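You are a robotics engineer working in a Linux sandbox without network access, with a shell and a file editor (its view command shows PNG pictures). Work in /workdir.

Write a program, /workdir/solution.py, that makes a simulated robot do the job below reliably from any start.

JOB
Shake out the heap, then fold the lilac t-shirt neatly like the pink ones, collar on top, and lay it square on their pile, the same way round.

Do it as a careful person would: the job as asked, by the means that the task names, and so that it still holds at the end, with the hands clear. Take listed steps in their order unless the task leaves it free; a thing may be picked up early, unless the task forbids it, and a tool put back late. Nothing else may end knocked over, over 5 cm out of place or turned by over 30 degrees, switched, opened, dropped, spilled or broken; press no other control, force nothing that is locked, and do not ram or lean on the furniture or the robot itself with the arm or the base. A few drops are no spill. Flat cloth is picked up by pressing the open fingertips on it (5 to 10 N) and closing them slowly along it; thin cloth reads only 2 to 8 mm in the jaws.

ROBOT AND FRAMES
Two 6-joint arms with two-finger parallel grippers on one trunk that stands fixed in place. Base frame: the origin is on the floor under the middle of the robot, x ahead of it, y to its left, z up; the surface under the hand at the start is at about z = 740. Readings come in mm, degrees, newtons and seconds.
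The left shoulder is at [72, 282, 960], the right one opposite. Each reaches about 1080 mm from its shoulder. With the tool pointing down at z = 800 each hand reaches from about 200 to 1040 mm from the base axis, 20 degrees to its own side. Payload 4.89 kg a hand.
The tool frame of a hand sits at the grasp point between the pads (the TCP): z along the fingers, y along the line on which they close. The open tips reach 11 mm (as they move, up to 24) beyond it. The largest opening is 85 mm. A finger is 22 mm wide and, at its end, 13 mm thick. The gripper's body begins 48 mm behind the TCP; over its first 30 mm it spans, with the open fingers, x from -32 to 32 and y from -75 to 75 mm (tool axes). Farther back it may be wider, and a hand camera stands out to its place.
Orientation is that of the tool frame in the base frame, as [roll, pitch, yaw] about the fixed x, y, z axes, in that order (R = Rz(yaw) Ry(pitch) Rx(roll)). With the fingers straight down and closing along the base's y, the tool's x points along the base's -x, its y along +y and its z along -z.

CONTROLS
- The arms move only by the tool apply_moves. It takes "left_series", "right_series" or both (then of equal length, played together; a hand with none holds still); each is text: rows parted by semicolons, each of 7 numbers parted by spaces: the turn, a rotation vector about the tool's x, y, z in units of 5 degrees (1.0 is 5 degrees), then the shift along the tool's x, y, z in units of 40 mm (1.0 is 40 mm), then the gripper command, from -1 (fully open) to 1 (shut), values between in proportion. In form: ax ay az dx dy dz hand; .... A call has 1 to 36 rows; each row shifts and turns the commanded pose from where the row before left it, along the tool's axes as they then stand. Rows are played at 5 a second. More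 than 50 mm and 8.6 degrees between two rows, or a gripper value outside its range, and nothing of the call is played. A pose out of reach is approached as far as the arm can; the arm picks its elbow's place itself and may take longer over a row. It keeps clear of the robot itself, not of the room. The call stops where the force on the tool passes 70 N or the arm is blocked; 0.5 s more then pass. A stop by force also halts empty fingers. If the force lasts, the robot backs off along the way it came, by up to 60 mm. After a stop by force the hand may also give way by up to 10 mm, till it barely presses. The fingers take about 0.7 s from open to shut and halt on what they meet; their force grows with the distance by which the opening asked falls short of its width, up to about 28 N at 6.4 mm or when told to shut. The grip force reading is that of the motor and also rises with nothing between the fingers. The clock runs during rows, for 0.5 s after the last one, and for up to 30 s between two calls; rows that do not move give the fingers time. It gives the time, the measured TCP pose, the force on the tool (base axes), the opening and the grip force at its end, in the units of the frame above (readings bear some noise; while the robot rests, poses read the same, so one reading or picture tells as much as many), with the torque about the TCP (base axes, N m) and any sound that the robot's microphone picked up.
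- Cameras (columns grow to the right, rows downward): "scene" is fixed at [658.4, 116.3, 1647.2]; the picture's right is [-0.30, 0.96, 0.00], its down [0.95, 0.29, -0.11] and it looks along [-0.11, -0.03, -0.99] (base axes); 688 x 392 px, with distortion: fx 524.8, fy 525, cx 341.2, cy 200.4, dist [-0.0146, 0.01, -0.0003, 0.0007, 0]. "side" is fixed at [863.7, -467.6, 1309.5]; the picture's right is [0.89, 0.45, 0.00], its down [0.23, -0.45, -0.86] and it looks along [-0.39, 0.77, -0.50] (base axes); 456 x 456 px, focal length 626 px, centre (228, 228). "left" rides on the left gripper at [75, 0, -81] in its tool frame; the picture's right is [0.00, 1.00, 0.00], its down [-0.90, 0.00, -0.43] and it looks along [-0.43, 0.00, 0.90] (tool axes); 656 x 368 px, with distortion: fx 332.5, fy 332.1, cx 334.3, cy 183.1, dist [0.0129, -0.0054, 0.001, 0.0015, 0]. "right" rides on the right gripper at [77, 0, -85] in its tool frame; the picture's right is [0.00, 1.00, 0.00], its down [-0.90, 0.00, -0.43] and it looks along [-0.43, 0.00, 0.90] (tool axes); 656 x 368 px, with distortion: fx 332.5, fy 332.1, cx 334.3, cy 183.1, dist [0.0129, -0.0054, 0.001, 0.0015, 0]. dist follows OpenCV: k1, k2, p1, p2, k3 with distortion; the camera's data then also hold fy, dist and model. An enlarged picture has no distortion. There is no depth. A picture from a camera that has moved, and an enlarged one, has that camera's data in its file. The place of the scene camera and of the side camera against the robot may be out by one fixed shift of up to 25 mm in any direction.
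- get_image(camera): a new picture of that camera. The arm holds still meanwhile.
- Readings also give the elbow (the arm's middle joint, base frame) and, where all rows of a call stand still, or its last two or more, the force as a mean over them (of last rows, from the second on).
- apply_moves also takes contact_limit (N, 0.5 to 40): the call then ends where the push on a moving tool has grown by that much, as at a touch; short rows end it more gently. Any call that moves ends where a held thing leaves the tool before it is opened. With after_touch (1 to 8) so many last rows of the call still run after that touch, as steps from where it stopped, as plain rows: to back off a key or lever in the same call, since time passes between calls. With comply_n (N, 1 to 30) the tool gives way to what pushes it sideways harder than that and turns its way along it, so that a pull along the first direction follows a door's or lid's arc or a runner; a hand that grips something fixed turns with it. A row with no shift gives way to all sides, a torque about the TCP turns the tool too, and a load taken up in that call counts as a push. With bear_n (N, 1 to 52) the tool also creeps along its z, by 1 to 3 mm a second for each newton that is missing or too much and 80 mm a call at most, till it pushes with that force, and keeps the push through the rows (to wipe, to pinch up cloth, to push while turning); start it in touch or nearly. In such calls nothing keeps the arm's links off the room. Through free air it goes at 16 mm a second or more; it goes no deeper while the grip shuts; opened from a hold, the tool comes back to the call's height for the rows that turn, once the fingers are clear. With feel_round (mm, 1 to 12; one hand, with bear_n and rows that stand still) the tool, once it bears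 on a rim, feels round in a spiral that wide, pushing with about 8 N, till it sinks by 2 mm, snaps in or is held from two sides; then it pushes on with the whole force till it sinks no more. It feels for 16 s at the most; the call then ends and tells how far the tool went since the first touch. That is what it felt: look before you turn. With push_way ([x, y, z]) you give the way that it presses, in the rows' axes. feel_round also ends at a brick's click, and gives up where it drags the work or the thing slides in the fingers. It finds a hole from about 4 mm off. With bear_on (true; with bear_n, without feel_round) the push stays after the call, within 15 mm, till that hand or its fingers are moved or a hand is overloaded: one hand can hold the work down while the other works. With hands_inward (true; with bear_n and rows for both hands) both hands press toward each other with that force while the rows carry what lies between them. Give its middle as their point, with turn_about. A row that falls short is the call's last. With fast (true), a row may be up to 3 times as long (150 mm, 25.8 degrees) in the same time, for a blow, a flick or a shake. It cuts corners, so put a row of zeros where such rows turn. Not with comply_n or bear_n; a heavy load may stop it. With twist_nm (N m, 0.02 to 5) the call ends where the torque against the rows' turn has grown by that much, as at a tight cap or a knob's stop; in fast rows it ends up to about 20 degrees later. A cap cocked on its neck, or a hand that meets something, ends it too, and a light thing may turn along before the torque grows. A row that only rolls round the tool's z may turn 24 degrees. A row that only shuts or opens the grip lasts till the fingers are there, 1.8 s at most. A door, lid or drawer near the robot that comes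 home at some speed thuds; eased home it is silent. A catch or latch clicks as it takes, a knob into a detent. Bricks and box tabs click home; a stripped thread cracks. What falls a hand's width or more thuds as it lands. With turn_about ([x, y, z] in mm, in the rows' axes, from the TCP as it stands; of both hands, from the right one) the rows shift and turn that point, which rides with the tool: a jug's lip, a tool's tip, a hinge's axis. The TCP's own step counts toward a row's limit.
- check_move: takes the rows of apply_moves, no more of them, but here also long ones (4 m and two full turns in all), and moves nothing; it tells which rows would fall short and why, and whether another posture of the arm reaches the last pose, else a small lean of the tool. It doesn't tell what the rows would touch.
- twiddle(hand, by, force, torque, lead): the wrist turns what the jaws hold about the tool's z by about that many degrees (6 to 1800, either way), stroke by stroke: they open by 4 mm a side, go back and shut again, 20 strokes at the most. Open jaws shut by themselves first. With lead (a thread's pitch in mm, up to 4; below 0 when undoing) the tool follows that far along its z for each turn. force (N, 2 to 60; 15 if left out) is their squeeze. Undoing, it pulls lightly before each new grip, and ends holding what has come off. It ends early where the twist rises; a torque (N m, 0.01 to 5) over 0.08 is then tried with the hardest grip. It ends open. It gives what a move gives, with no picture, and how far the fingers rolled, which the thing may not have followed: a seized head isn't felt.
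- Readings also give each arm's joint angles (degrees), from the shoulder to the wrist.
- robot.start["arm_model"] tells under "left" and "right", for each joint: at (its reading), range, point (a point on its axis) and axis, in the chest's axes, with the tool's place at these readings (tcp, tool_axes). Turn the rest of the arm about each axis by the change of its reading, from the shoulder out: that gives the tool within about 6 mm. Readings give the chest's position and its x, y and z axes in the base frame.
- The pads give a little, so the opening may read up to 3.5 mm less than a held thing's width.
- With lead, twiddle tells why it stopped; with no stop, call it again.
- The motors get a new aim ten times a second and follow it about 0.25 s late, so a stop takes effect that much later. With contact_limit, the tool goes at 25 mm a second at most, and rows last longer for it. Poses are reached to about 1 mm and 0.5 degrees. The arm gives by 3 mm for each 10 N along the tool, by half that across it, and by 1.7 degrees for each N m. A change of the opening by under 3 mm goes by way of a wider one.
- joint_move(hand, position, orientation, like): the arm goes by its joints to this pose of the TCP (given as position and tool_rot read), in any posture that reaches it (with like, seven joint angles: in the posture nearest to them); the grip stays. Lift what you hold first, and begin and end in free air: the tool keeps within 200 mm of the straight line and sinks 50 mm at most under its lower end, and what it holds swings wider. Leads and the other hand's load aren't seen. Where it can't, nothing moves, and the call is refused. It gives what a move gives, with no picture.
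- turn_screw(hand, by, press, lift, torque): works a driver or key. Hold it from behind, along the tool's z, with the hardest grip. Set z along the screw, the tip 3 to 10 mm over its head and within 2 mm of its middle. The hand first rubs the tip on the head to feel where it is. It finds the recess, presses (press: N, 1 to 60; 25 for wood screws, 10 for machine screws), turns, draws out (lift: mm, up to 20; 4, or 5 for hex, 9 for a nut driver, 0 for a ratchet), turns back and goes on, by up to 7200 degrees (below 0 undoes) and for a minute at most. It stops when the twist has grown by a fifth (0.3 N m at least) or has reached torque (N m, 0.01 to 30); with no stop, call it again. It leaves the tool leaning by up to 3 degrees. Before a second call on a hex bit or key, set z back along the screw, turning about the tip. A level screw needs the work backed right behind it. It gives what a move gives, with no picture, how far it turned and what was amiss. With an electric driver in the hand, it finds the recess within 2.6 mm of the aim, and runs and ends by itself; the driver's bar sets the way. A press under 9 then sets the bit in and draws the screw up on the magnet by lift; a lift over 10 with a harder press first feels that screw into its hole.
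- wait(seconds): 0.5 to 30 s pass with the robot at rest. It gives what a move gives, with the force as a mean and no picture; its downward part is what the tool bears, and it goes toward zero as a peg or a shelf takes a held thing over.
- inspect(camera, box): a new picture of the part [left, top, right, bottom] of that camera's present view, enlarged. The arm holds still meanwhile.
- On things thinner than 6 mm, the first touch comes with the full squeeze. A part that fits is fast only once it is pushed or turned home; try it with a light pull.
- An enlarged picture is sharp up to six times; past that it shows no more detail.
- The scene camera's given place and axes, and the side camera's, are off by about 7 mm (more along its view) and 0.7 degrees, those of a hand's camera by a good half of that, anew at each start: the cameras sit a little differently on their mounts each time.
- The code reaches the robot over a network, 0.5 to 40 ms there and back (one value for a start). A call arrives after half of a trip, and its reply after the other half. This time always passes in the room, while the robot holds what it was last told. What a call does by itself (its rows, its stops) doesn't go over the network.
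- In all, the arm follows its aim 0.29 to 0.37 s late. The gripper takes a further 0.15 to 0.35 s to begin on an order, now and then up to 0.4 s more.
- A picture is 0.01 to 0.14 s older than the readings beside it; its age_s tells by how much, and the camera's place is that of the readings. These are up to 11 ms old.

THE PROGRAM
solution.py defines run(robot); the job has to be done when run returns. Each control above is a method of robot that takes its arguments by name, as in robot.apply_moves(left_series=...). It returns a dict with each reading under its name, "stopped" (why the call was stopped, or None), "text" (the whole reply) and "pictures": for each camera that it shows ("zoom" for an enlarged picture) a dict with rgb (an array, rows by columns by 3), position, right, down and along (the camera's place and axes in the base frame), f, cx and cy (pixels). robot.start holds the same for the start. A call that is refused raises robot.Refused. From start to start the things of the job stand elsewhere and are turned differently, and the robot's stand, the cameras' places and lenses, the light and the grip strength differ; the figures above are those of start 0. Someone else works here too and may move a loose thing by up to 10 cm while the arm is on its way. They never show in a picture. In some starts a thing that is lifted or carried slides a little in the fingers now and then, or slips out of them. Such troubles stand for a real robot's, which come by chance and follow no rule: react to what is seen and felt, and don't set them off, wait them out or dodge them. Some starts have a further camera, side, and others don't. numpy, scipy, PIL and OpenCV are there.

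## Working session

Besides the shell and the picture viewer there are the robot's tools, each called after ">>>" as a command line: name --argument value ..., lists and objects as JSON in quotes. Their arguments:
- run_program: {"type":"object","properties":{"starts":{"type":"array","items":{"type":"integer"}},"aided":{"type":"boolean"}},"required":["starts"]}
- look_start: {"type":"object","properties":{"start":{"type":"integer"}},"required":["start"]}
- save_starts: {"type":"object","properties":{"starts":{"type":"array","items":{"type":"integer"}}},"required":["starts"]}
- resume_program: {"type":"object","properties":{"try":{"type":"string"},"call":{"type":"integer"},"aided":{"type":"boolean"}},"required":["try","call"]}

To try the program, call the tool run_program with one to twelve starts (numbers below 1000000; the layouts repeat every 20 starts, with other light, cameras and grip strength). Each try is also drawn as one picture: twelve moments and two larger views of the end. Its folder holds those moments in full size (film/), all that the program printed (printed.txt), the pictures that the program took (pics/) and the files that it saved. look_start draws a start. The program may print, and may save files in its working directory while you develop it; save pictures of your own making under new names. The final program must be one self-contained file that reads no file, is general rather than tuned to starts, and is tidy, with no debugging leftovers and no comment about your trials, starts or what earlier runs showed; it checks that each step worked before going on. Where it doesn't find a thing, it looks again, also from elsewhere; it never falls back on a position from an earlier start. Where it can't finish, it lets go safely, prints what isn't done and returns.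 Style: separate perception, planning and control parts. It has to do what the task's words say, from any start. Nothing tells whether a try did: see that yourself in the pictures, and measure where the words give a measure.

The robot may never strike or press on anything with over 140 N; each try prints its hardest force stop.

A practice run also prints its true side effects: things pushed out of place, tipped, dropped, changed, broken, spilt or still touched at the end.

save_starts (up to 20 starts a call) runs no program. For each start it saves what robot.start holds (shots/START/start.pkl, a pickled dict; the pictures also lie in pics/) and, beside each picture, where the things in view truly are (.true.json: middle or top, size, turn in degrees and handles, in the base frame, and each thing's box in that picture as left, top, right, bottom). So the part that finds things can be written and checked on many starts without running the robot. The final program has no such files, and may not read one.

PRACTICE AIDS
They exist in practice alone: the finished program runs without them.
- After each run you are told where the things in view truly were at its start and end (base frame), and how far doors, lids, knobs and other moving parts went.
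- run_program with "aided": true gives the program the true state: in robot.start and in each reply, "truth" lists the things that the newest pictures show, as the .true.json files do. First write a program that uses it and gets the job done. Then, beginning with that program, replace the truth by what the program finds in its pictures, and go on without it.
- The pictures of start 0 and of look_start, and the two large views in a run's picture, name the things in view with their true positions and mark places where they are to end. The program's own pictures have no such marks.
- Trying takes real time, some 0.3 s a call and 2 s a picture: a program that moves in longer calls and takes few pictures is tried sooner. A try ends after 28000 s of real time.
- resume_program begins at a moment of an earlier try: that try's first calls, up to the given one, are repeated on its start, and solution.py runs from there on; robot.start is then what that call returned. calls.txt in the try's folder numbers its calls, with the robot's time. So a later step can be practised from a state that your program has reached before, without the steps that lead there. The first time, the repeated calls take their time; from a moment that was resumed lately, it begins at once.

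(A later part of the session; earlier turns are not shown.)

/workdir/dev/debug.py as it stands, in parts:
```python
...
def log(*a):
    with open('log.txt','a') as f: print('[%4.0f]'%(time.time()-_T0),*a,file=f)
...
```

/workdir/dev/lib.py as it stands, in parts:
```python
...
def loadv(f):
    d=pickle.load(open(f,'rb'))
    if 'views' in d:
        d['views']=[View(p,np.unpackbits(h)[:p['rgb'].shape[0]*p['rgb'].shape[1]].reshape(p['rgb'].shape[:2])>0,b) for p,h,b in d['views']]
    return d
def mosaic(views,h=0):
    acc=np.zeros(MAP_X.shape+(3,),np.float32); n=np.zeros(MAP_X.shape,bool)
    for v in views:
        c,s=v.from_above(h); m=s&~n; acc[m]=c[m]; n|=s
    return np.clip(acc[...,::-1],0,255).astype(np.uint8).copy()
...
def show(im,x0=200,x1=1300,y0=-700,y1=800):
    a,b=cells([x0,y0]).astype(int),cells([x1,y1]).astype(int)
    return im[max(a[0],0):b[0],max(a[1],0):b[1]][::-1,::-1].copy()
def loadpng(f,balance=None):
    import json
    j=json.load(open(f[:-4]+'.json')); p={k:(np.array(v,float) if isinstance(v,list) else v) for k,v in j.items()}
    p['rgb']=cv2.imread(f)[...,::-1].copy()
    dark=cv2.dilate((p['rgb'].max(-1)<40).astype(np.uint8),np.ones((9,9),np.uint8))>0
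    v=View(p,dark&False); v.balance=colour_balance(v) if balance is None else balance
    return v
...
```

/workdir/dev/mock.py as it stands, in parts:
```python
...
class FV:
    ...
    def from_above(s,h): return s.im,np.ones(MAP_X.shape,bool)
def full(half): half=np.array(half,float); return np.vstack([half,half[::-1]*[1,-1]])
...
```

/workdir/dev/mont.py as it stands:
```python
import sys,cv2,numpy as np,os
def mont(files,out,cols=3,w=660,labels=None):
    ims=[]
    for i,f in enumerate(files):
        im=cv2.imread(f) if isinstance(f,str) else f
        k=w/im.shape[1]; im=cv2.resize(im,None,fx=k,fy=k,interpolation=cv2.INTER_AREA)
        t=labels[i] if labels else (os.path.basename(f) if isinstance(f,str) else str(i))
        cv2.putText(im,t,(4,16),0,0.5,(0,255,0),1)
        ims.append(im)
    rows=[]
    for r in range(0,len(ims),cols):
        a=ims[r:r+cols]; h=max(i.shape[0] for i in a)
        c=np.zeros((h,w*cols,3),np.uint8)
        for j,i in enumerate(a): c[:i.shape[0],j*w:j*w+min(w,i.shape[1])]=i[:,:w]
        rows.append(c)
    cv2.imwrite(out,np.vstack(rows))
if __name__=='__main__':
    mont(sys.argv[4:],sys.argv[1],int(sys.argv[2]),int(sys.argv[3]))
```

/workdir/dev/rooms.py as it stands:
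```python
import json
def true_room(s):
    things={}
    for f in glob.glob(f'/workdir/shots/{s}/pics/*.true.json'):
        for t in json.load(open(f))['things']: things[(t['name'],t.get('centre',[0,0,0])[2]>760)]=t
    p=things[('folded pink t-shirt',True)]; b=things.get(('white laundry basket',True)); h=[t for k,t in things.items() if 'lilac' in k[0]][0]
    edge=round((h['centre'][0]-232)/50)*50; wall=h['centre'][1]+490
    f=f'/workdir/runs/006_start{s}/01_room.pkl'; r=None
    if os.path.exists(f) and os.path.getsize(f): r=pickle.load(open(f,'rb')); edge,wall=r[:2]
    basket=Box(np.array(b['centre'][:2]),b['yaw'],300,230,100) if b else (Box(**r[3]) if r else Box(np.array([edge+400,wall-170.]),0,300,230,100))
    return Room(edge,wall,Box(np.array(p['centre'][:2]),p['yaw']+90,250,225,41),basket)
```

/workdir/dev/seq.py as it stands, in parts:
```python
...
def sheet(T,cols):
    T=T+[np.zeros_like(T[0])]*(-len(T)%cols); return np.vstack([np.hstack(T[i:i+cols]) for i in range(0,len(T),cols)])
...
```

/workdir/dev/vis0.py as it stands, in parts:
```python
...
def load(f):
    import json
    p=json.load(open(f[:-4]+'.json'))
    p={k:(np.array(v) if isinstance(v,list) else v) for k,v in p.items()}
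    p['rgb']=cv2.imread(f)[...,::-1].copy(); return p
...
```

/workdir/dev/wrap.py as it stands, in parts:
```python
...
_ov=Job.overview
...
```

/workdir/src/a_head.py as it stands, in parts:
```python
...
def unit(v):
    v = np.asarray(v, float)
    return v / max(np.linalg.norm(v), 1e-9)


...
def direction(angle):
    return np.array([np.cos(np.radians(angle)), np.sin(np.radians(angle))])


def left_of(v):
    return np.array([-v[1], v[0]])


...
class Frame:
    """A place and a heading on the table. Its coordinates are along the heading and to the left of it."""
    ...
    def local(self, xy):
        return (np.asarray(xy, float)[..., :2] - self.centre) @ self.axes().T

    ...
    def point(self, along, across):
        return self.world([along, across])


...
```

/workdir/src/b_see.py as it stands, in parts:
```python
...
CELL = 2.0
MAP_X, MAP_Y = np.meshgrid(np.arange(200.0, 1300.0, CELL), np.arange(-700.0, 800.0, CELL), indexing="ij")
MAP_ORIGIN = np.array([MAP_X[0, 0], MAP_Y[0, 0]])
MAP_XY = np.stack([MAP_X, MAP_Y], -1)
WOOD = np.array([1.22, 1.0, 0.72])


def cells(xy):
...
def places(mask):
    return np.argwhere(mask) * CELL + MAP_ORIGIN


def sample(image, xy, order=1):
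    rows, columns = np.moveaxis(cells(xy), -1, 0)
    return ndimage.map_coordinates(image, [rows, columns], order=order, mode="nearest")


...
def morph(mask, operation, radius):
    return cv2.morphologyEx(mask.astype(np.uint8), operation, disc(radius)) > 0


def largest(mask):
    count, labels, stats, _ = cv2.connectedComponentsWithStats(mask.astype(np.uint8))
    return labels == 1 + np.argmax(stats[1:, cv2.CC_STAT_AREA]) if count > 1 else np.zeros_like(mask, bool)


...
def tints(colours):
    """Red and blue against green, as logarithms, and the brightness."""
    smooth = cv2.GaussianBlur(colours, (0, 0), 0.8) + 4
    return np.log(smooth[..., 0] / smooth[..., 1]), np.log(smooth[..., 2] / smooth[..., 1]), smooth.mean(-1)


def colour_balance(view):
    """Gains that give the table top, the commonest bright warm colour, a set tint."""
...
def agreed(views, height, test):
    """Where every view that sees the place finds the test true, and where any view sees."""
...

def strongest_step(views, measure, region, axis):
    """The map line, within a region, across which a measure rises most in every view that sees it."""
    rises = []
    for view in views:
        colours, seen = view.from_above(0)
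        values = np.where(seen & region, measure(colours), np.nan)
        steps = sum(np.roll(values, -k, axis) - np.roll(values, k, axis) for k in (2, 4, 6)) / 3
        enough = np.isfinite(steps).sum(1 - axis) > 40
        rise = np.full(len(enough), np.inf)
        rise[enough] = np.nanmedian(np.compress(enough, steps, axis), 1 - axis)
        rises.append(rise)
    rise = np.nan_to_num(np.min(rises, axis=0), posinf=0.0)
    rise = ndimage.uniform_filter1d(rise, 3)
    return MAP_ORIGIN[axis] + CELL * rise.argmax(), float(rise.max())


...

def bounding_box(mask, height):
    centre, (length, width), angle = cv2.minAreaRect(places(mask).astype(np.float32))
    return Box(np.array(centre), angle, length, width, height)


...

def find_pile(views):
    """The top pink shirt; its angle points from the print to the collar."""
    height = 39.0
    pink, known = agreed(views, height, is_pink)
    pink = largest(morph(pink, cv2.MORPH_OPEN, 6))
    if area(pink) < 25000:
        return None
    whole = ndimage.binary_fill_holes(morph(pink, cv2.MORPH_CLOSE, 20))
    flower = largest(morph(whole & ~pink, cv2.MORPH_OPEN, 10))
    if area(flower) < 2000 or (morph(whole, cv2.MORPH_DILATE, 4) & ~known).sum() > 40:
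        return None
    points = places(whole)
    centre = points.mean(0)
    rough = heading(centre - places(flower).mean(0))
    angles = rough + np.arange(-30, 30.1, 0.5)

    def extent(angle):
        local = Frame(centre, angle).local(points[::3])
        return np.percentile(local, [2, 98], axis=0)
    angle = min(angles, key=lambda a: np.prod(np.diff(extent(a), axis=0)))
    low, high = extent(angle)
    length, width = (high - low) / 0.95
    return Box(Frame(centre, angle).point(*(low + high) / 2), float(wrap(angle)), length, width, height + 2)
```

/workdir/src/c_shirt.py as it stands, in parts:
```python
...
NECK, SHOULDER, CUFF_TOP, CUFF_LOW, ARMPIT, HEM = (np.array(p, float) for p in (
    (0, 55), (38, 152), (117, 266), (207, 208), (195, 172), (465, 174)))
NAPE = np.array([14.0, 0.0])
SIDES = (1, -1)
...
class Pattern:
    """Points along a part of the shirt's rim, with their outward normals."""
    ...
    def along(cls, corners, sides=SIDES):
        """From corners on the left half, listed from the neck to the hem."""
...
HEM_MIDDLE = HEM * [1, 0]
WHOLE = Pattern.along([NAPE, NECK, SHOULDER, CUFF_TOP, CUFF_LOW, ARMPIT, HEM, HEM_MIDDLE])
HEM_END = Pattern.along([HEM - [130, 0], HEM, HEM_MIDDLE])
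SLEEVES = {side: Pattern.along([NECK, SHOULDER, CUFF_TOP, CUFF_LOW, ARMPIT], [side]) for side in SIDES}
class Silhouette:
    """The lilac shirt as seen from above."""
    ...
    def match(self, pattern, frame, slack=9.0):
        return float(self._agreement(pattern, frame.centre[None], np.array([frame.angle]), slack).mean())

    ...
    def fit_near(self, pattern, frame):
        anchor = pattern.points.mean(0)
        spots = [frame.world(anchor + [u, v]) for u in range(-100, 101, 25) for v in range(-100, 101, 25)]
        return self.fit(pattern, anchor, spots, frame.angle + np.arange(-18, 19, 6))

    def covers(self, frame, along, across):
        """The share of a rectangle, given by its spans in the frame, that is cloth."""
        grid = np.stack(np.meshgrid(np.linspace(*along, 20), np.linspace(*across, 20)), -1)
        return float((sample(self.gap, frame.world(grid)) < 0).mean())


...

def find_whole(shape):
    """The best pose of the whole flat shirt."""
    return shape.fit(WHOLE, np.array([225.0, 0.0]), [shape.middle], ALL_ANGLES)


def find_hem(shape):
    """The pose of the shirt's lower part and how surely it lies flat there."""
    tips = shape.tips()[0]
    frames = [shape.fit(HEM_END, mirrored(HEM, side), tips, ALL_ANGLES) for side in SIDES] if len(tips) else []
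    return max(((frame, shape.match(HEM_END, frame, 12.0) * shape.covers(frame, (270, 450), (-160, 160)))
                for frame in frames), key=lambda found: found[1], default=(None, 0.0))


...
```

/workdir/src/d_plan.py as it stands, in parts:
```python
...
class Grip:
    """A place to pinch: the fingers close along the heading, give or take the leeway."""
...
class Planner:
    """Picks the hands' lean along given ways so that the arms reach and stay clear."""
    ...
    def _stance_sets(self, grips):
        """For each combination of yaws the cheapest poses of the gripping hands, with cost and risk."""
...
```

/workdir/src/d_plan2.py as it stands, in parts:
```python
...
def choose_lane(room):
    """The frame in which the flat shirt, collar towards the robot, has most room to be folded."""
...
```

View /workdir/tmp/zoom.png

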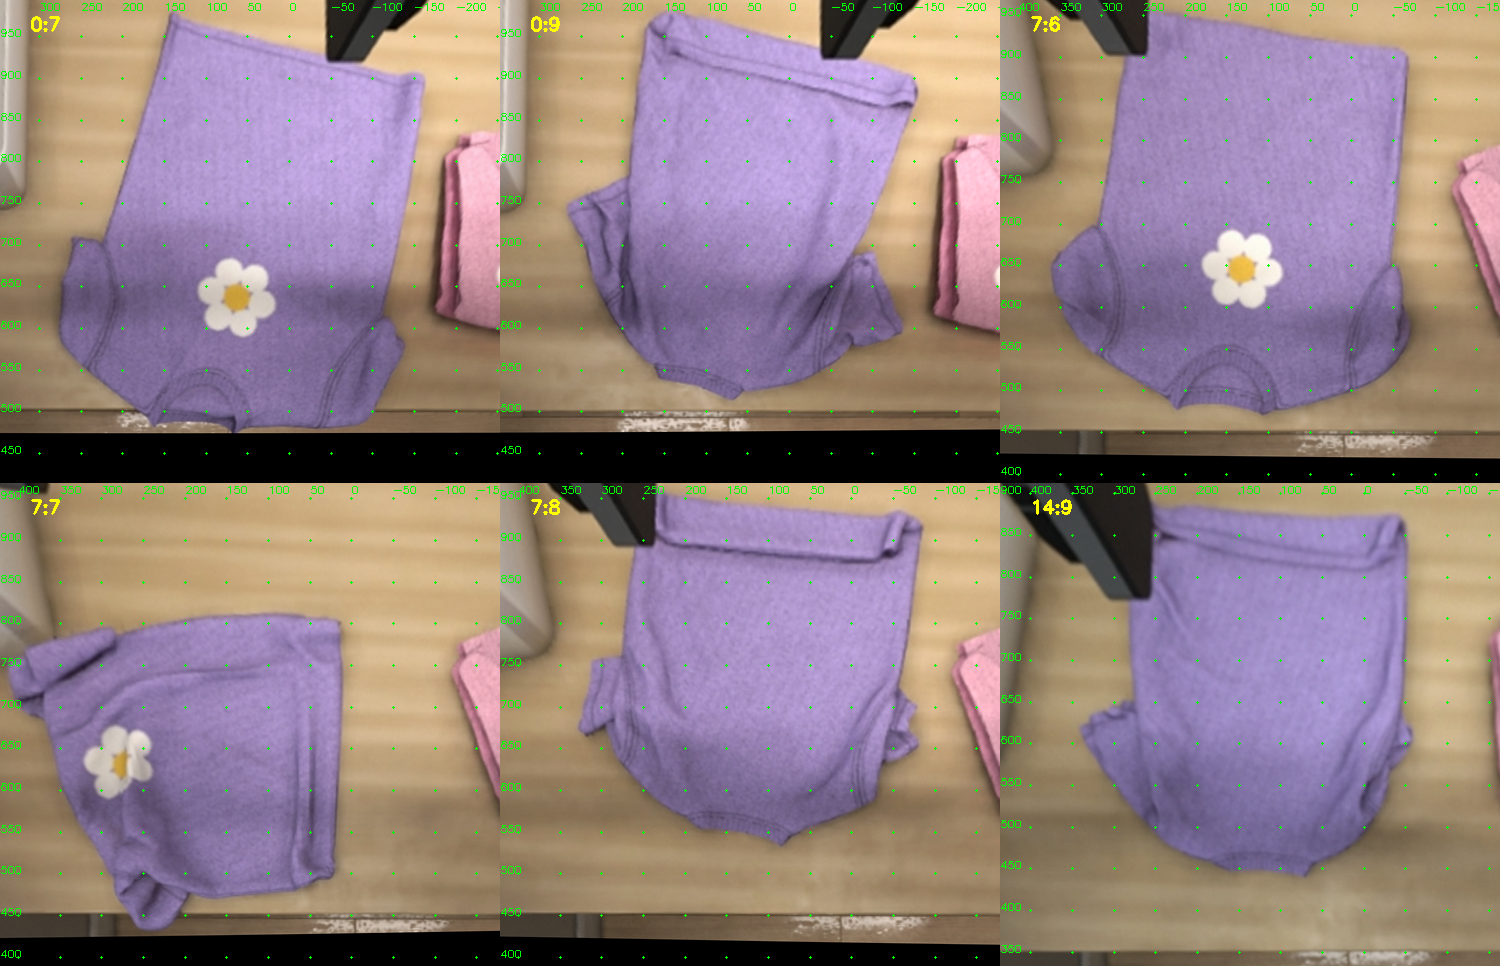

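```bash
cd /workdir; python3 - <<'E'
import cv2,numpy as np
ids=['062','083','089','104','109','124','139','144']
T=[cv2.resize(cv2.imread(f'runs/009_start7/pics/{i}_side.png'),(380,380)) for i in ids]
cv2.imwrite('tmp/z.png',np.vstack([np.hstack(T[:4]),np.hstack(T[4:])]))
E
sed -n '/>> lay_by_hem/,/dump 06/p' runs/009_start7/log.txt | head -18 | cut -c8-200; grep -B1 -A1 contact_limit runs/009_start{7,1,14}/log.txt | cut -c20-230 | grep contact
```

```text
>> lay_by_hem
#83 t=86.7 (+3.0, 1s) 5 rows {'fast': True} | L [777, 276, 825] f[1, 0, 0] o40.4 g0 | R [781, -41, 823] f[0, 1, 0] o40.0 g0
PINCH {'left': ([771, 278, 744], -14, [-23, 6], 40), 'right': ([786, -38, 740], 1, [0, 0], 40)}
#85 t=87.8 (+1.1, 3s) 2 rows  | L [781, 275, 774] f[-1, 0, -1] o40.4 g0 | R [786, -37, 772] f[1, 0, -1] o40.0 g0
#86 t=90.3 (+2.5, 25s) 4 rows {'bear_n': 6.0} | L [774, 261, 770] f[0, 0, 9] o4.8 g19 | R [786, -22, 770] f[0, -1, 4] o4.4 g42
#88 t=92.5 (+2.2, 29s) 7 rows {'fast': True} | L [594, 278, 1304] f[0, 0, -2] o3.8 g42 | R [564, -19, 1306] f[1, 0, 0] o4.4 g42
snap 89
#90 t=94.9 (+2.4, 27s) 8 rows {'fast': True} | L [594, 277, 1306] f[-1, 0, 0] o3.8 g42 | R [565, -18, 1306] f[0, 0, 0] o4.4 g42
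#92 t=100.1 (+5.2, 55s) 19 rows {'fast': True} | L [909, 252, 772] f[-1, 0, 3] o3.8 g41 | R [879, -44, 772] f[0, 0, 0] o4.4 g42
snap 93
#94 t=101.7 (+1.6, 14s) 1 rows  | L [909, 252, 771] f[0, 0, 1] o44.9 g0 | R [879, -44, 772] f[-1, -1, 1] o44.4 g0
#96 t=104.5 (+2.8, 7s) 10 rows {'fast': True} | L [533, 256, 1256] f[0, 0, 0] o84.6 g0 | R [531, -3, 1251] f[0, 0, 0] o84.8 g0
area 157936 flower 6624 cut False
dump 06_ov
>> lay_by_hem
#113 t=124.4 (+3.1, 2s) 5 rows {'fast': True} | L [506, 46, 824] f[0, 1, 0] o40.0 g0 | R [787, 36, 827] f[0, 0, 0] o39.6 g0
PINCH {'left': ([508, 46, 740], -76, [0, 0], 40), 'right': ([784, 36, 740], 74, [0, 0], 40)}
#115 t=125.5 (+1.1, 5s) 2 rows  | L [509, 45, 773] f[0, 0, 0] o40.0 g0 | R [783, 36, 771] f[0, 0, 0] o39.6 g0
.txt:[ 439] #54 t=54.9 (+1.9, 14s) 3 rows {'contact_limit': 2.5} | L [749, 380, 1212] f[-1, -2, 0] o3.2 g42 | R [727, -151, 1213] f[0, 1, -1] o2.3 g42
.txt:[ 591] #72 t=74.0 (+1.9, 17s) 3 rows {'contact_limit': 2.5} | L [751, 377, 1213] f[1, -1, -1] o1.5 g42 | R [728, -146, 1212] f[0, 1, 0] o2.6 g42
.txt:[ 493] #54 t=57.6 (+2.8, 24s) 8 rows {'contact_limit': 2.5} | L [743, 374, 1212] f[0, -2, 0] o4.1 g33 | R [699, -85, 1212] f[0, 3, 0] o3.1 g32 stopped in row 6 (left hand): the force on the tool changed by 
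.txt:[ 684] #72 t=80.4 (+2.0, 20s) 8 rows {'contact_limit': 2.5} | L [740, 343, 1216] f[-1, -2, -2] o3.6 g32 | R [708, -61, 1210] f[0, 4, 0] o2.5 g33 stopped in row 4 (left hand): the force on the tool changed b
.txt:[ 995] #106 t=119.6 (+1.1, 8s) 1 rows {'contact_limit': 2.5} | L [746, 402, 1213] f[0, -2, 0] o2.9 g33 | R [702, -113, 1214] f[0, 1, -1] o4.5 g10
.txt:[1171] #124 t=142.1 (+2.4, 15s) 4 rows {'contact_limit': 2.5} | L [748, 398, 1210] f[-1, -2, 1] o3.5 g10 | R [698, -111, 1212] f[0, 2, -1] o4.1 g33 stopped in row 4 (left hand): the force on the tool change
g.txt:[ 422] #54 t=54.5 (+3.1, 27s) 6 rows {'contact_limit': 2.5} | L [696, 393, 1213] f[0, -2, -1] o1.9 g38 | R [672, -125, 1213] f[0, 2, 0] o2.8 g38
g.txt:[ 715] #88 t=97.3 (+1.0, 11s) 1 rows {'contact_limit': 2.5} | L [696, 398, 1212] f[0, -2, 0] o2.3 g38 | R [669, -131, 1215] f[1, 2, 0] o4.1 g11
g.txt:[ 918] #106 t=119.6 (+1.9, 19s) 2 rows {'contact_limit': 2.5} | L [693, 389, 1212] f[0, -4, 0] o2.2 g37 | R [671, -124, 1215] f[0, 3, 0] o2.8 g38 stopped in row 2 (left hand): the force on the tool changed
```

View /workdir/tmp/z.png

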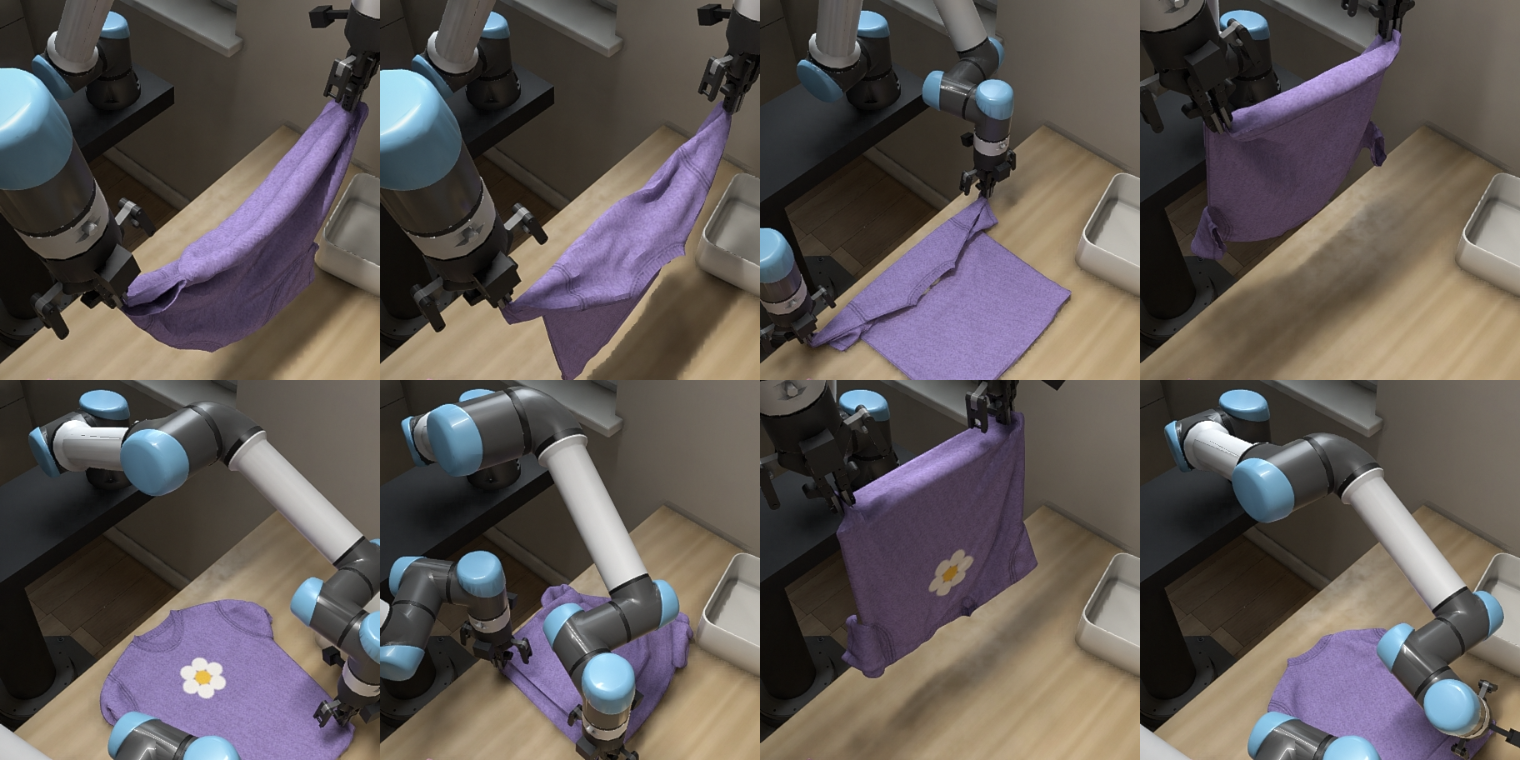

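```bash
cd /workdir; cat > tmp/t2.py <<'E'
exec(open('dev/lib.py').read()); exec(open('dev/rooms.py').read())
for n in map(int,sys.argv[1:]):
    st=pickle.load(open(f'shots/{n}/start.pkl','rb')); room=true_room(n); P=Planner(st,room); lane=choose_lane(room); out=[]
    for ang in (30,15,0,-15,-30,-45,-60):
        F=Frame(lane.point(350,-20),ang)
        g=[Grip(F.point(0,160*s),ang-90*s,45.) for s in SIDES]
        sets=sorted(P._stance_sets({'left':g[1],'right':g[0]}),key=lambda e:e[0])
        out.append('%d:%.1f'%(ang,min(e[1] for e in sets)))
    print(n,'e%d lane %.0f'%(room.edge,lane.angle),*out)
E
python3 tmp/t2.py 0 1 2 3 4 8 9 11 13 14
```

```text
0 e501 lane -15 30:1.4 15:1.5 0:1.3 -15:1.2 -30:1.3 -45:1.6 -60:1.4
1 e399 lane -15 30:0.1 15:0.4 0:0.5 -15:0.6 -30:1.2 -45:1.8 -60:1.3
2 e397 lane -8 30:0.1 15:0.2 0:0.7 -15:0.8 -30:0.3 -45:0.1 -60:0.0
3 e350 lane -18 30:0.0 15:0.4 0:0.2 -15:0.6 -30:0.5 -45:0.3 -60:0.1
4 e450 lane -18 30:0.8 15:0.9 0:0.8 -15:1.0 -30:1.0 -45:1.4 -60:0.7
8 e500 lane -2 30:1.6 15:1.3 0:1.1 -15:1.2 -30:1.8 -45:2.3 -60:2.5
9 e350 lane -12 30:0.1 15:0.0 0:0.2 -15:0.4 -30:0.7 -45:0.2 -60:0.0
11 e293 lane -12 30:0.0 15:0.0 0:0.4 -15:0.5 -30:0.6 -45:0.0 -60:0.0
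13 e396 lane -10 30:0.6 15:0.9 0:0.9 -15:0.7 -30:0.8 -45:0.9 -60:0.2
14 e352 lane -5 30:0.0 15:0.1 0:0.0 -15:0.4 -30:1.2 -45:1.4 -60:0.7
```

```bash
cd /workdir; cat > dev/surv.py <<'E'
exec(open('dev/seq.py').read().split("if __name__")[0]); exec(open('dev/rooms.py').read())
_ref=loadv('runs/009_start7/01_ov.pkl')['views']
def survey_views(run,count=4):
    fs=[f for f in sorted(glob.glob(f'{run}/pics/*.png')) if not os.path.basename(f).startswith('000') and ('left' in f or 'right' in f)][:count]
    V=[]; bal={}
    for f in fs:
        side='left' if 'left' in f else 'right'; v=loadpng(f); v.hidden=_ref[side=='right'].hidden
        if side not in bal: bal[side]=colour_balance(v)
        v.balance=bal[side]; V.append(v)
    return V
if __name__=='__main__':
    T=[]
    for s in sys.argv[2:]:
        V=survey_views(f'runs/{sys.argv[1]}_start{s}')
        for v in V+V[:4-len(V)]: T.append(cv2.resize(show(mosaic([v],0),200,1200,-700,800),(375,250),interpolation=cv2.INTER_AREA))
    cv2.imwrite('tmp/z.png',sheet(T,4))
E
python3 dev/surv.py 009 2 4 5 6 9
```

```text
(no output)
```

View /workdir/tmp/z.png

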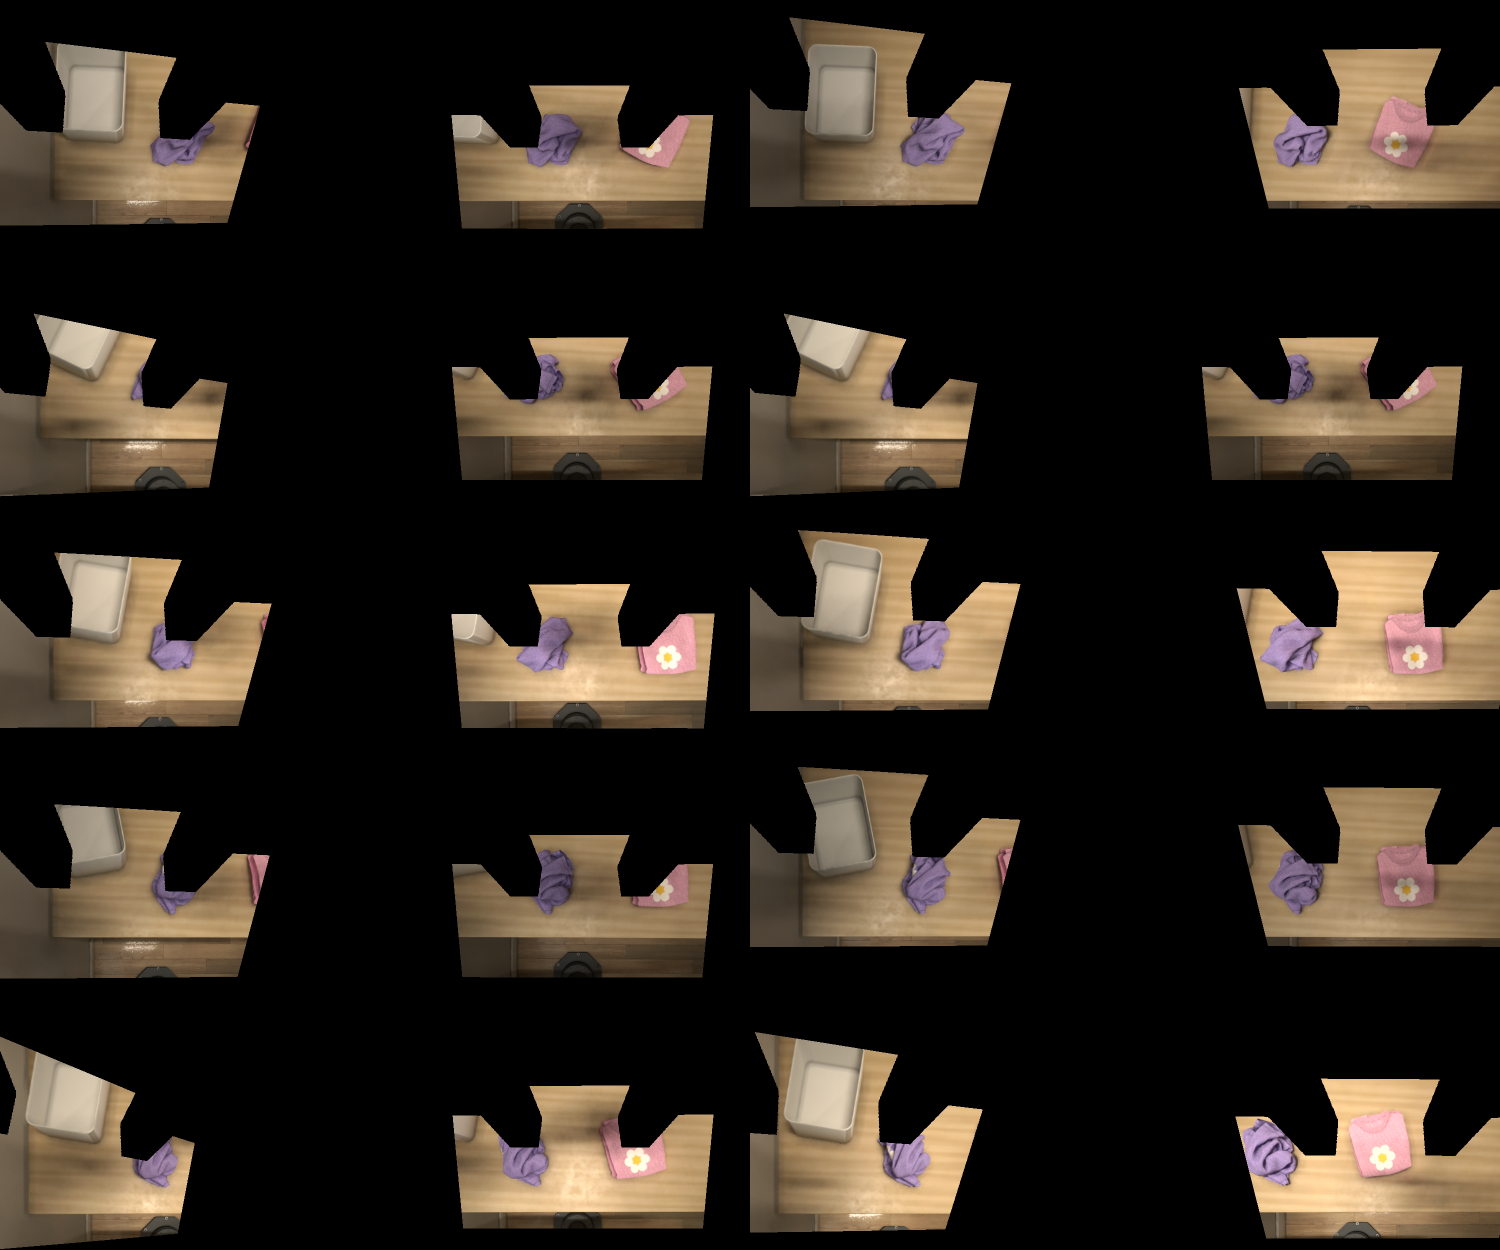

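```bash
cd /workdir; cat > tmp/t3.py <<'E'
exec(open('dev/surv.py').read().split("if __name__")[0])
def profile(view):
    colours,seen=view.from_above(0)
    sl=slice(0,230); region=(np.abs(MAP_Y)<550)[sl]
    light=np.log(cv2.blur(colours[sl].mean(-1),(9,1))+4); ok=cv2.erode(seen[sl].astype(np.uint8),np.ones((1,9),np.uint8))>0
    v=np.where(ok&region,light,np.nan)
    out=[]
    for k in (1,2,3):
        st=np.roll(v,-k,0)-np.roll(v,k,0); en=np.isfinite(st).sum(1)>60
        r=np.full(len(en),np.nan); r[en]=np.nanmedian(np.abs(st[en]),1); out.append(r)
    return out
import matplotlib
E
python3 -c "import matplotlib" ; cat >> tmp/t3.py <<'E'
E
sed -i 's/^import matplotlib//' tmp/t3.py; cat >> tmp/t3.py <<'E'
T=[]
for s in (0,1,2,4,5,6,7,9,10,13,14,17):
    V=survey_views(f'runs/009_start{s}'); e=true_room(s).edge
    im=np.zeros((150,460,3),np.uint8); cv2.line(im,(int(e-200),0),(int(e-200),150),(80,80,80),1)
    for v,c in zip(V,((255,255,0),(0,0,255),(0,255,0),(255,0,255))):
        r=profile(v)[1]
        for i in range(len(r)-1):
            if np.isfinite(r[i]+r[i+1]): cv2.line(im,(2*i,int(148-r[i]*300)),(2*i+2,int(148-r[i+1]*300)),c,1)
    cv2.putText(im,str(s),(400,20),0,0.6,(255,255,255)); T.append(im)
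cv2.imwrite('tmp/z.png',sheet(T,3))
E
python3 tmp/t3.py
```

```text
Traceback (most recent call last):
  File "<string>", line 1, in <module>
    import matplotlib
ModuleNotFoundError: No module named 'matplotlib'
Traceback (most recent call last):
  File "/workdir/tmp/t3.py", line 1, in <module>
    exec(open('dev/surv.py').read().split("if __name__")[0])
    ~~~~^^^^^^^^^^^^^^^^^^^^^^^^^^^^^^^^^^^^^^^^^^^^^^^^^^^^
  File "<string>", line 1
    exec(open('dev/seq.py').read().split("
                                         ^
SyntaxError: unterminated string literal (detected at line 1)
```

View /workdir/tmp/z.png

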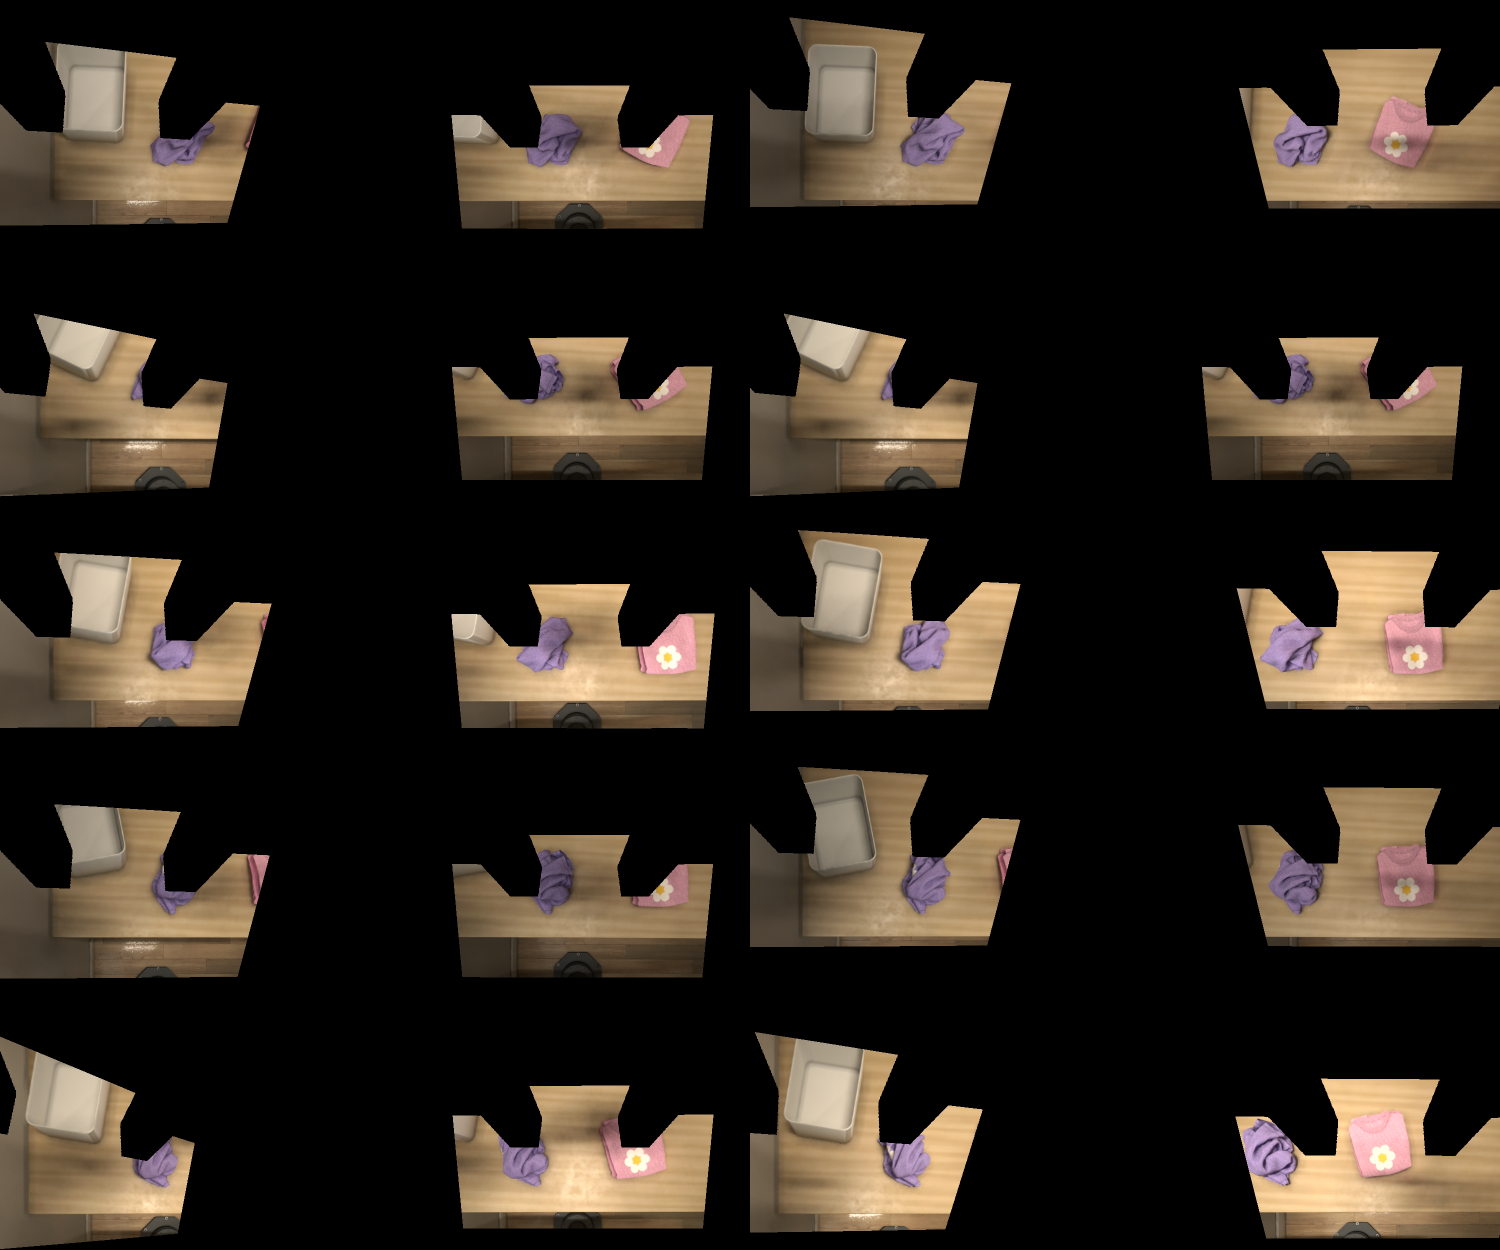

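```bash
cd /workdir; python3 - <<'E'
lib=open('dev/lib.py').read()+open('dev/rooms.py').read()
for f in ('seq','zoom','surv'):
    s=open(f'dev/{f}.py').read(); body,main=s.split("\nif __name__=='__main__':\n")
    lib+='\n'+body.split('\n',1)[1]+'\n'
    open(f'dev/{f}.py','w').write("exec(open('dev/lib.py').read())\nif 1:\n"+main)
lib=lib.replace("_ref=loadv('runs/009_start7/01_ov.pkl')['views']\n","").replace("    V=[]; bal={}\n","    V=[]; bal={}; _ref=loadv('runs/009_start7/01_ov.pkl')['views']\n")
open('dev/lib.py','w').write(lib)
E
sed -i "1s/.*/exec(open('dev\/lib.py').read())/" tmp/t3.py; python3 tmp/t3.py && echo ok
```

```text
ok
```

View /workdir/tmp/z.png

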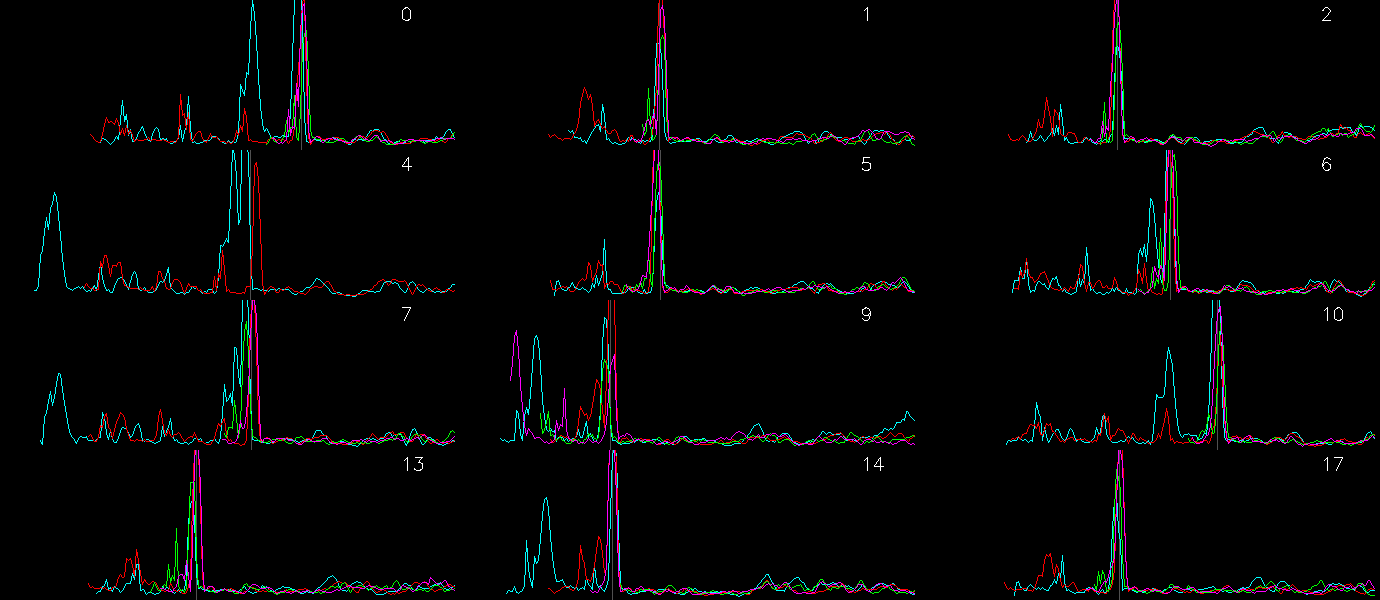

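```bash
cd /workdir; python3 - <<'E'
p='src/b_see.py'; s=open(p).read()
a=s.index("def strongest_step"); b=s.index("def bounding_box")
s=s[:a]+'''def line_steps(views, measure, region, axis, spans, least):
    """For each map line in a region: the step in a measure across it that all views agree on."""
    found = []
    for view in views:
        colours, seen = view.from_above(0)
        values = np.where(seen & region, measure(colours), np.nan)
        steps = np.mean([np.roll(values, -k, axis) - np.roll(values, k, axis) for k in spans], axis=0)
        enough = np.isfinite(steps).sum(1 - axis) * CELL > least
        step = np.full(len(enough), np.nan)
        step[enough] = np.nanmedian(np.compress(enough, steps, axis), 1 - axis)
        found.append(step)
    return np.array(found)


def find_edge(views):
    """The table's near edge: the farthest sharp line that runs right across the pictures."""
    steps = line_steps(views, lambda c: np.log(tints(c)[2]), (MAP_X < 640) & (np.abs(MAP_Y) < 550), 0, (2,), 400)
    found = []
    for step in np.nan_to_num(np.abs(steps)):
        sharp = np.flatnonzero((step > 0.16) & (step == ndimage.maximum_filter1d(step, 7)))
        found += [MAP_ORIGIN[0] + CELL * sharp[-1]] if len(sharp) else []
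    agreeing = [x for x in found if sum(abs(x - other) < 20 for other in found) > 1]
    return float(np.median(agreeing)) if agreeing else None


def find_wall(views, edge):
    strip = (MAP_X > edge + 15) & (MAP_X < edge + 200) & (MAP_Y > 450)
    steps = line_steps(views, lambda c: tints(c)[1] - 0.3 * np.log(tints(c)[2]), strip, 1, (2, 4, 6), 80)
    rise = ndimage.uniform_filter1d(np.nan_to_num(np.fmin.reduce(steps)), 3)
    return MAP_ORIGIN[1] + CELL * rise.argmax() if rise.max() > 0.06 else None


'''+s[b:]
s=s.replace('''    """For each map line in a region: the step in a measure across it that all views agree on."""''','''    """For each view and each map line that is seen over a least length: the step in a measure across it."""''')
s=s.replace('''def find_pile(views):
    """The top pink shirt; its angle points from the print to the collar."""
    height = 39.0
    pink, known = agreed(views, height, is_pink)
    pink = largest(morph(pink, cv2.MORPH_OPEN, 6))
    if''','''def pink_patch(views):
    pink, known = agreed(views, PILE_HEIGHT - 2, is_pink)
    return largest(morph(pink, cv2.MORPH_OPEN, 6)), known


def find_pile(views):
    """The top pink shirt, if it is wholly in sight; its angle points from the print to the collar."""
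    pink, known = pink_patch(views)
    if''').replace("length, width, height + 2)","length, width, PILE_HEIGHT)")
s=s.replace("WOOD = np.array([1.22, 1.0, 0.72])\n","WOOD = np.array([1.22, 1.0, 0.72])\nPILE_HEIGHT = 41.0\n")
open(p,'w').write(s)

p='src/c_shirt.py'; s=open(p).read()
s=s.replace('''HEM_END = ''','''TOP_END = Pattern.along([NAPE, NECK, NECK + 0.7 * (SHOULDER - NECK)])
BODY = TOP_END + Pattern.along([ARMPIT + [45, 0], HEM, HEM_MIDDLE])
HEM_END = ''')
a=s.index("def find_whole"); b=s.index("def find_hem")
s=s[:a]+s[b:]
s=s.replace('''    def covers(self''','''    def reach(self, start, way, limit=260.0):
        """How far the cloth goes on from a place in a direction."""
        lengths = np.arange(0.0, limit, 1.0)
        outside = sample(self.gap, start + lengths[:, None] * unit(way)) > 0
        return float(lengths[outside.argmax()]) if outside.any() else limit

    def strays(self, start, end):
        """How far the rim is, on average, from the straight line between two places."""
        return float(np.abs(sample(self.gap, np.linspace(start, end, 30))).mean())

    def covers(self''')
open(p,'w').write(s)
E
cat > tmp/t4.py <<'E'
exec(open('dev/lib.py').read())
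for s in (0,1,2,4,5,6,7,9,10,13,14,17):
    V=survey_views(f'runs/009_start{s}'); r=true_room(s); e=find_edge(V[:2])
    print(s,r.edge,e,'wall',r.wall,find_wall(V[:2],e),[find_edge(loadv(f)['views']) for f in sorted(glob.glob(f'runs/009_start{s}/*.pkl'))[:9:2]])
for s,i in ((0,7),(7,6),(0,9),(7,8),(7,9),(14,9),(1,5),(0,6),(14,7),(7,5),(1,8)):
    d=loadv(f'runs/009_start{s}/{i:02d}_ov.pkl'); sh=Silhouette(d['views']); lane=Frame(**d['lane']); f=sh.fit_near(BODY,lane); h=sh.fit_near(HEM_END,lane); hh,su=find_hem(sh)
    print(s,i,'area %.0f body %.2f top %.2f hem %.2f'%(sh.area,sh.match(BODY,f,12),sh.match(TOP_END,f,14),sh.match(HEM_END,f,12)),np.round(lane.local(f.centre)),round(f.angle-lane.angle,1),'| hemfit %.2f len %.0f'%(sh.match(HEM_END,h,20),sh.reach(h.point(440,0),-direction(h.angle),600)+25),'find_hem %.2f'%su,[round(sh.reach(f.point(d,0),sd*left_of(direction(f.angle)),400)) for d in(60,125) for sd in SIDES])
E
python3 tmp/t4.py
```

```text
0 501.0 500.0 wall 583.0 582.0 [503.0, None, None, 504.0, 502.0]
1 399.0 399.0 wall 681.0 682.0 [401.0, 400.0, 400.0, 400.0, 401.0]
2 397.0 397.0 wall 583.0 582.0 []
4 450 450.0 wall 641.0 638.0 []
5 400 397.0 wall 599.0 586.0 []
6 450 449.0 wall 585.0 588.0 []
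7 451.0 448.0 wall 686.0 686.0 [449.0, 449.0, 449.0, 449.0, 449.0]
9 350.0 348.0 wall 685.0 684.0 [346.0, 346.0, 347.0, 345.0, 346.0]
10 497.0 498.0 wall 631.0 630.0 [499.0, 500.0, 499.0, 499.0, 499.0]
13 396.0 394.0 wall 580.0 580.0 [394.0, 394.0, 394.0, 394.0, 394.0]
14 352.0 353.0 wall 694.0 694.0 [353.0, 353.0, 353.0, 352.0, 353.0]
17 399.0 397.0 wall 581.0 578.0 [397.0, 398.0, 397.0, 397.0, 396.0]
0 7 area 159216 body 0.78 top 0.91 hem 0.75 [  6. -18.] 3.7 | hemfit 0.82 len 462 find_hem 0.71 [192, 187, 211, 204]
7 6 area 157936 body 0.91 top 0.94 hem 0.88 [17. 20.] -3.0 | hemfit 0.93 len 450 find_hem 0.87 [169, 169, 214, 211]
0 9 area 133664 body 0.54 top 0.05 hem 0.84 [ 15. -13.] 2.7 | hemfit 0.90 len 433 find_hem 0.78 [100, 83, 164, 157]
7 8 area 126960 body 0.61 top 0.00 hem 0.80 [ 25. -11.] 0.7 | hemfit 0.87 len 393 find_hem 0.79 [0, 0, 138, 145]
7 9 area 130912 body 0.59 top 0.00 hem 0.81 [-4. 11.] 0.0 | hemfit 0.87 len 390 find_hem 0.82 [0, 0, 118, 149]
14 9 area 133056 body 0.56 top 0.02 hem 0.78 [ 15. -19.] 3.3 | hemfit 0.86 len 423 find_hem 0.74 [82, 89, 158, 150]
1 5 area 143692 body 0.61 top 0.04 hem 0.74 [-114.   20.] 1.7 | hemfit 0.83 len 410 find_hem 0.73 [0, 0, 196, 229]
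0 6 area 120240 body 0.63 top 0.00 hem 0.81 [-93. -26.] 3.7 | hemfit 0.93 len 259 find_hem 0.80 [0, 0, 0, 0]
14 7 area 150952 body 0.71 top 0.01 hem 0.92 [-118.  -64.] 8.0 | hemfit 0.92 len 392 find_hem 0.92 [0, 0, 261, 260]
7 5 area 122396 body 0.74 top 0.00 hem 0.96 [-103.  -54.] 7.0 | hemfit 0.97 len 328 find_hem 0.97 [0, 0, 0, 0]
1 8 area 124576 body 0.40 top 0.90 hem 0.02 [-39. -14.] 1.7 | hemfit 0.60 len 368 find_hem 0.99 [217, 258, 174, 171]
```

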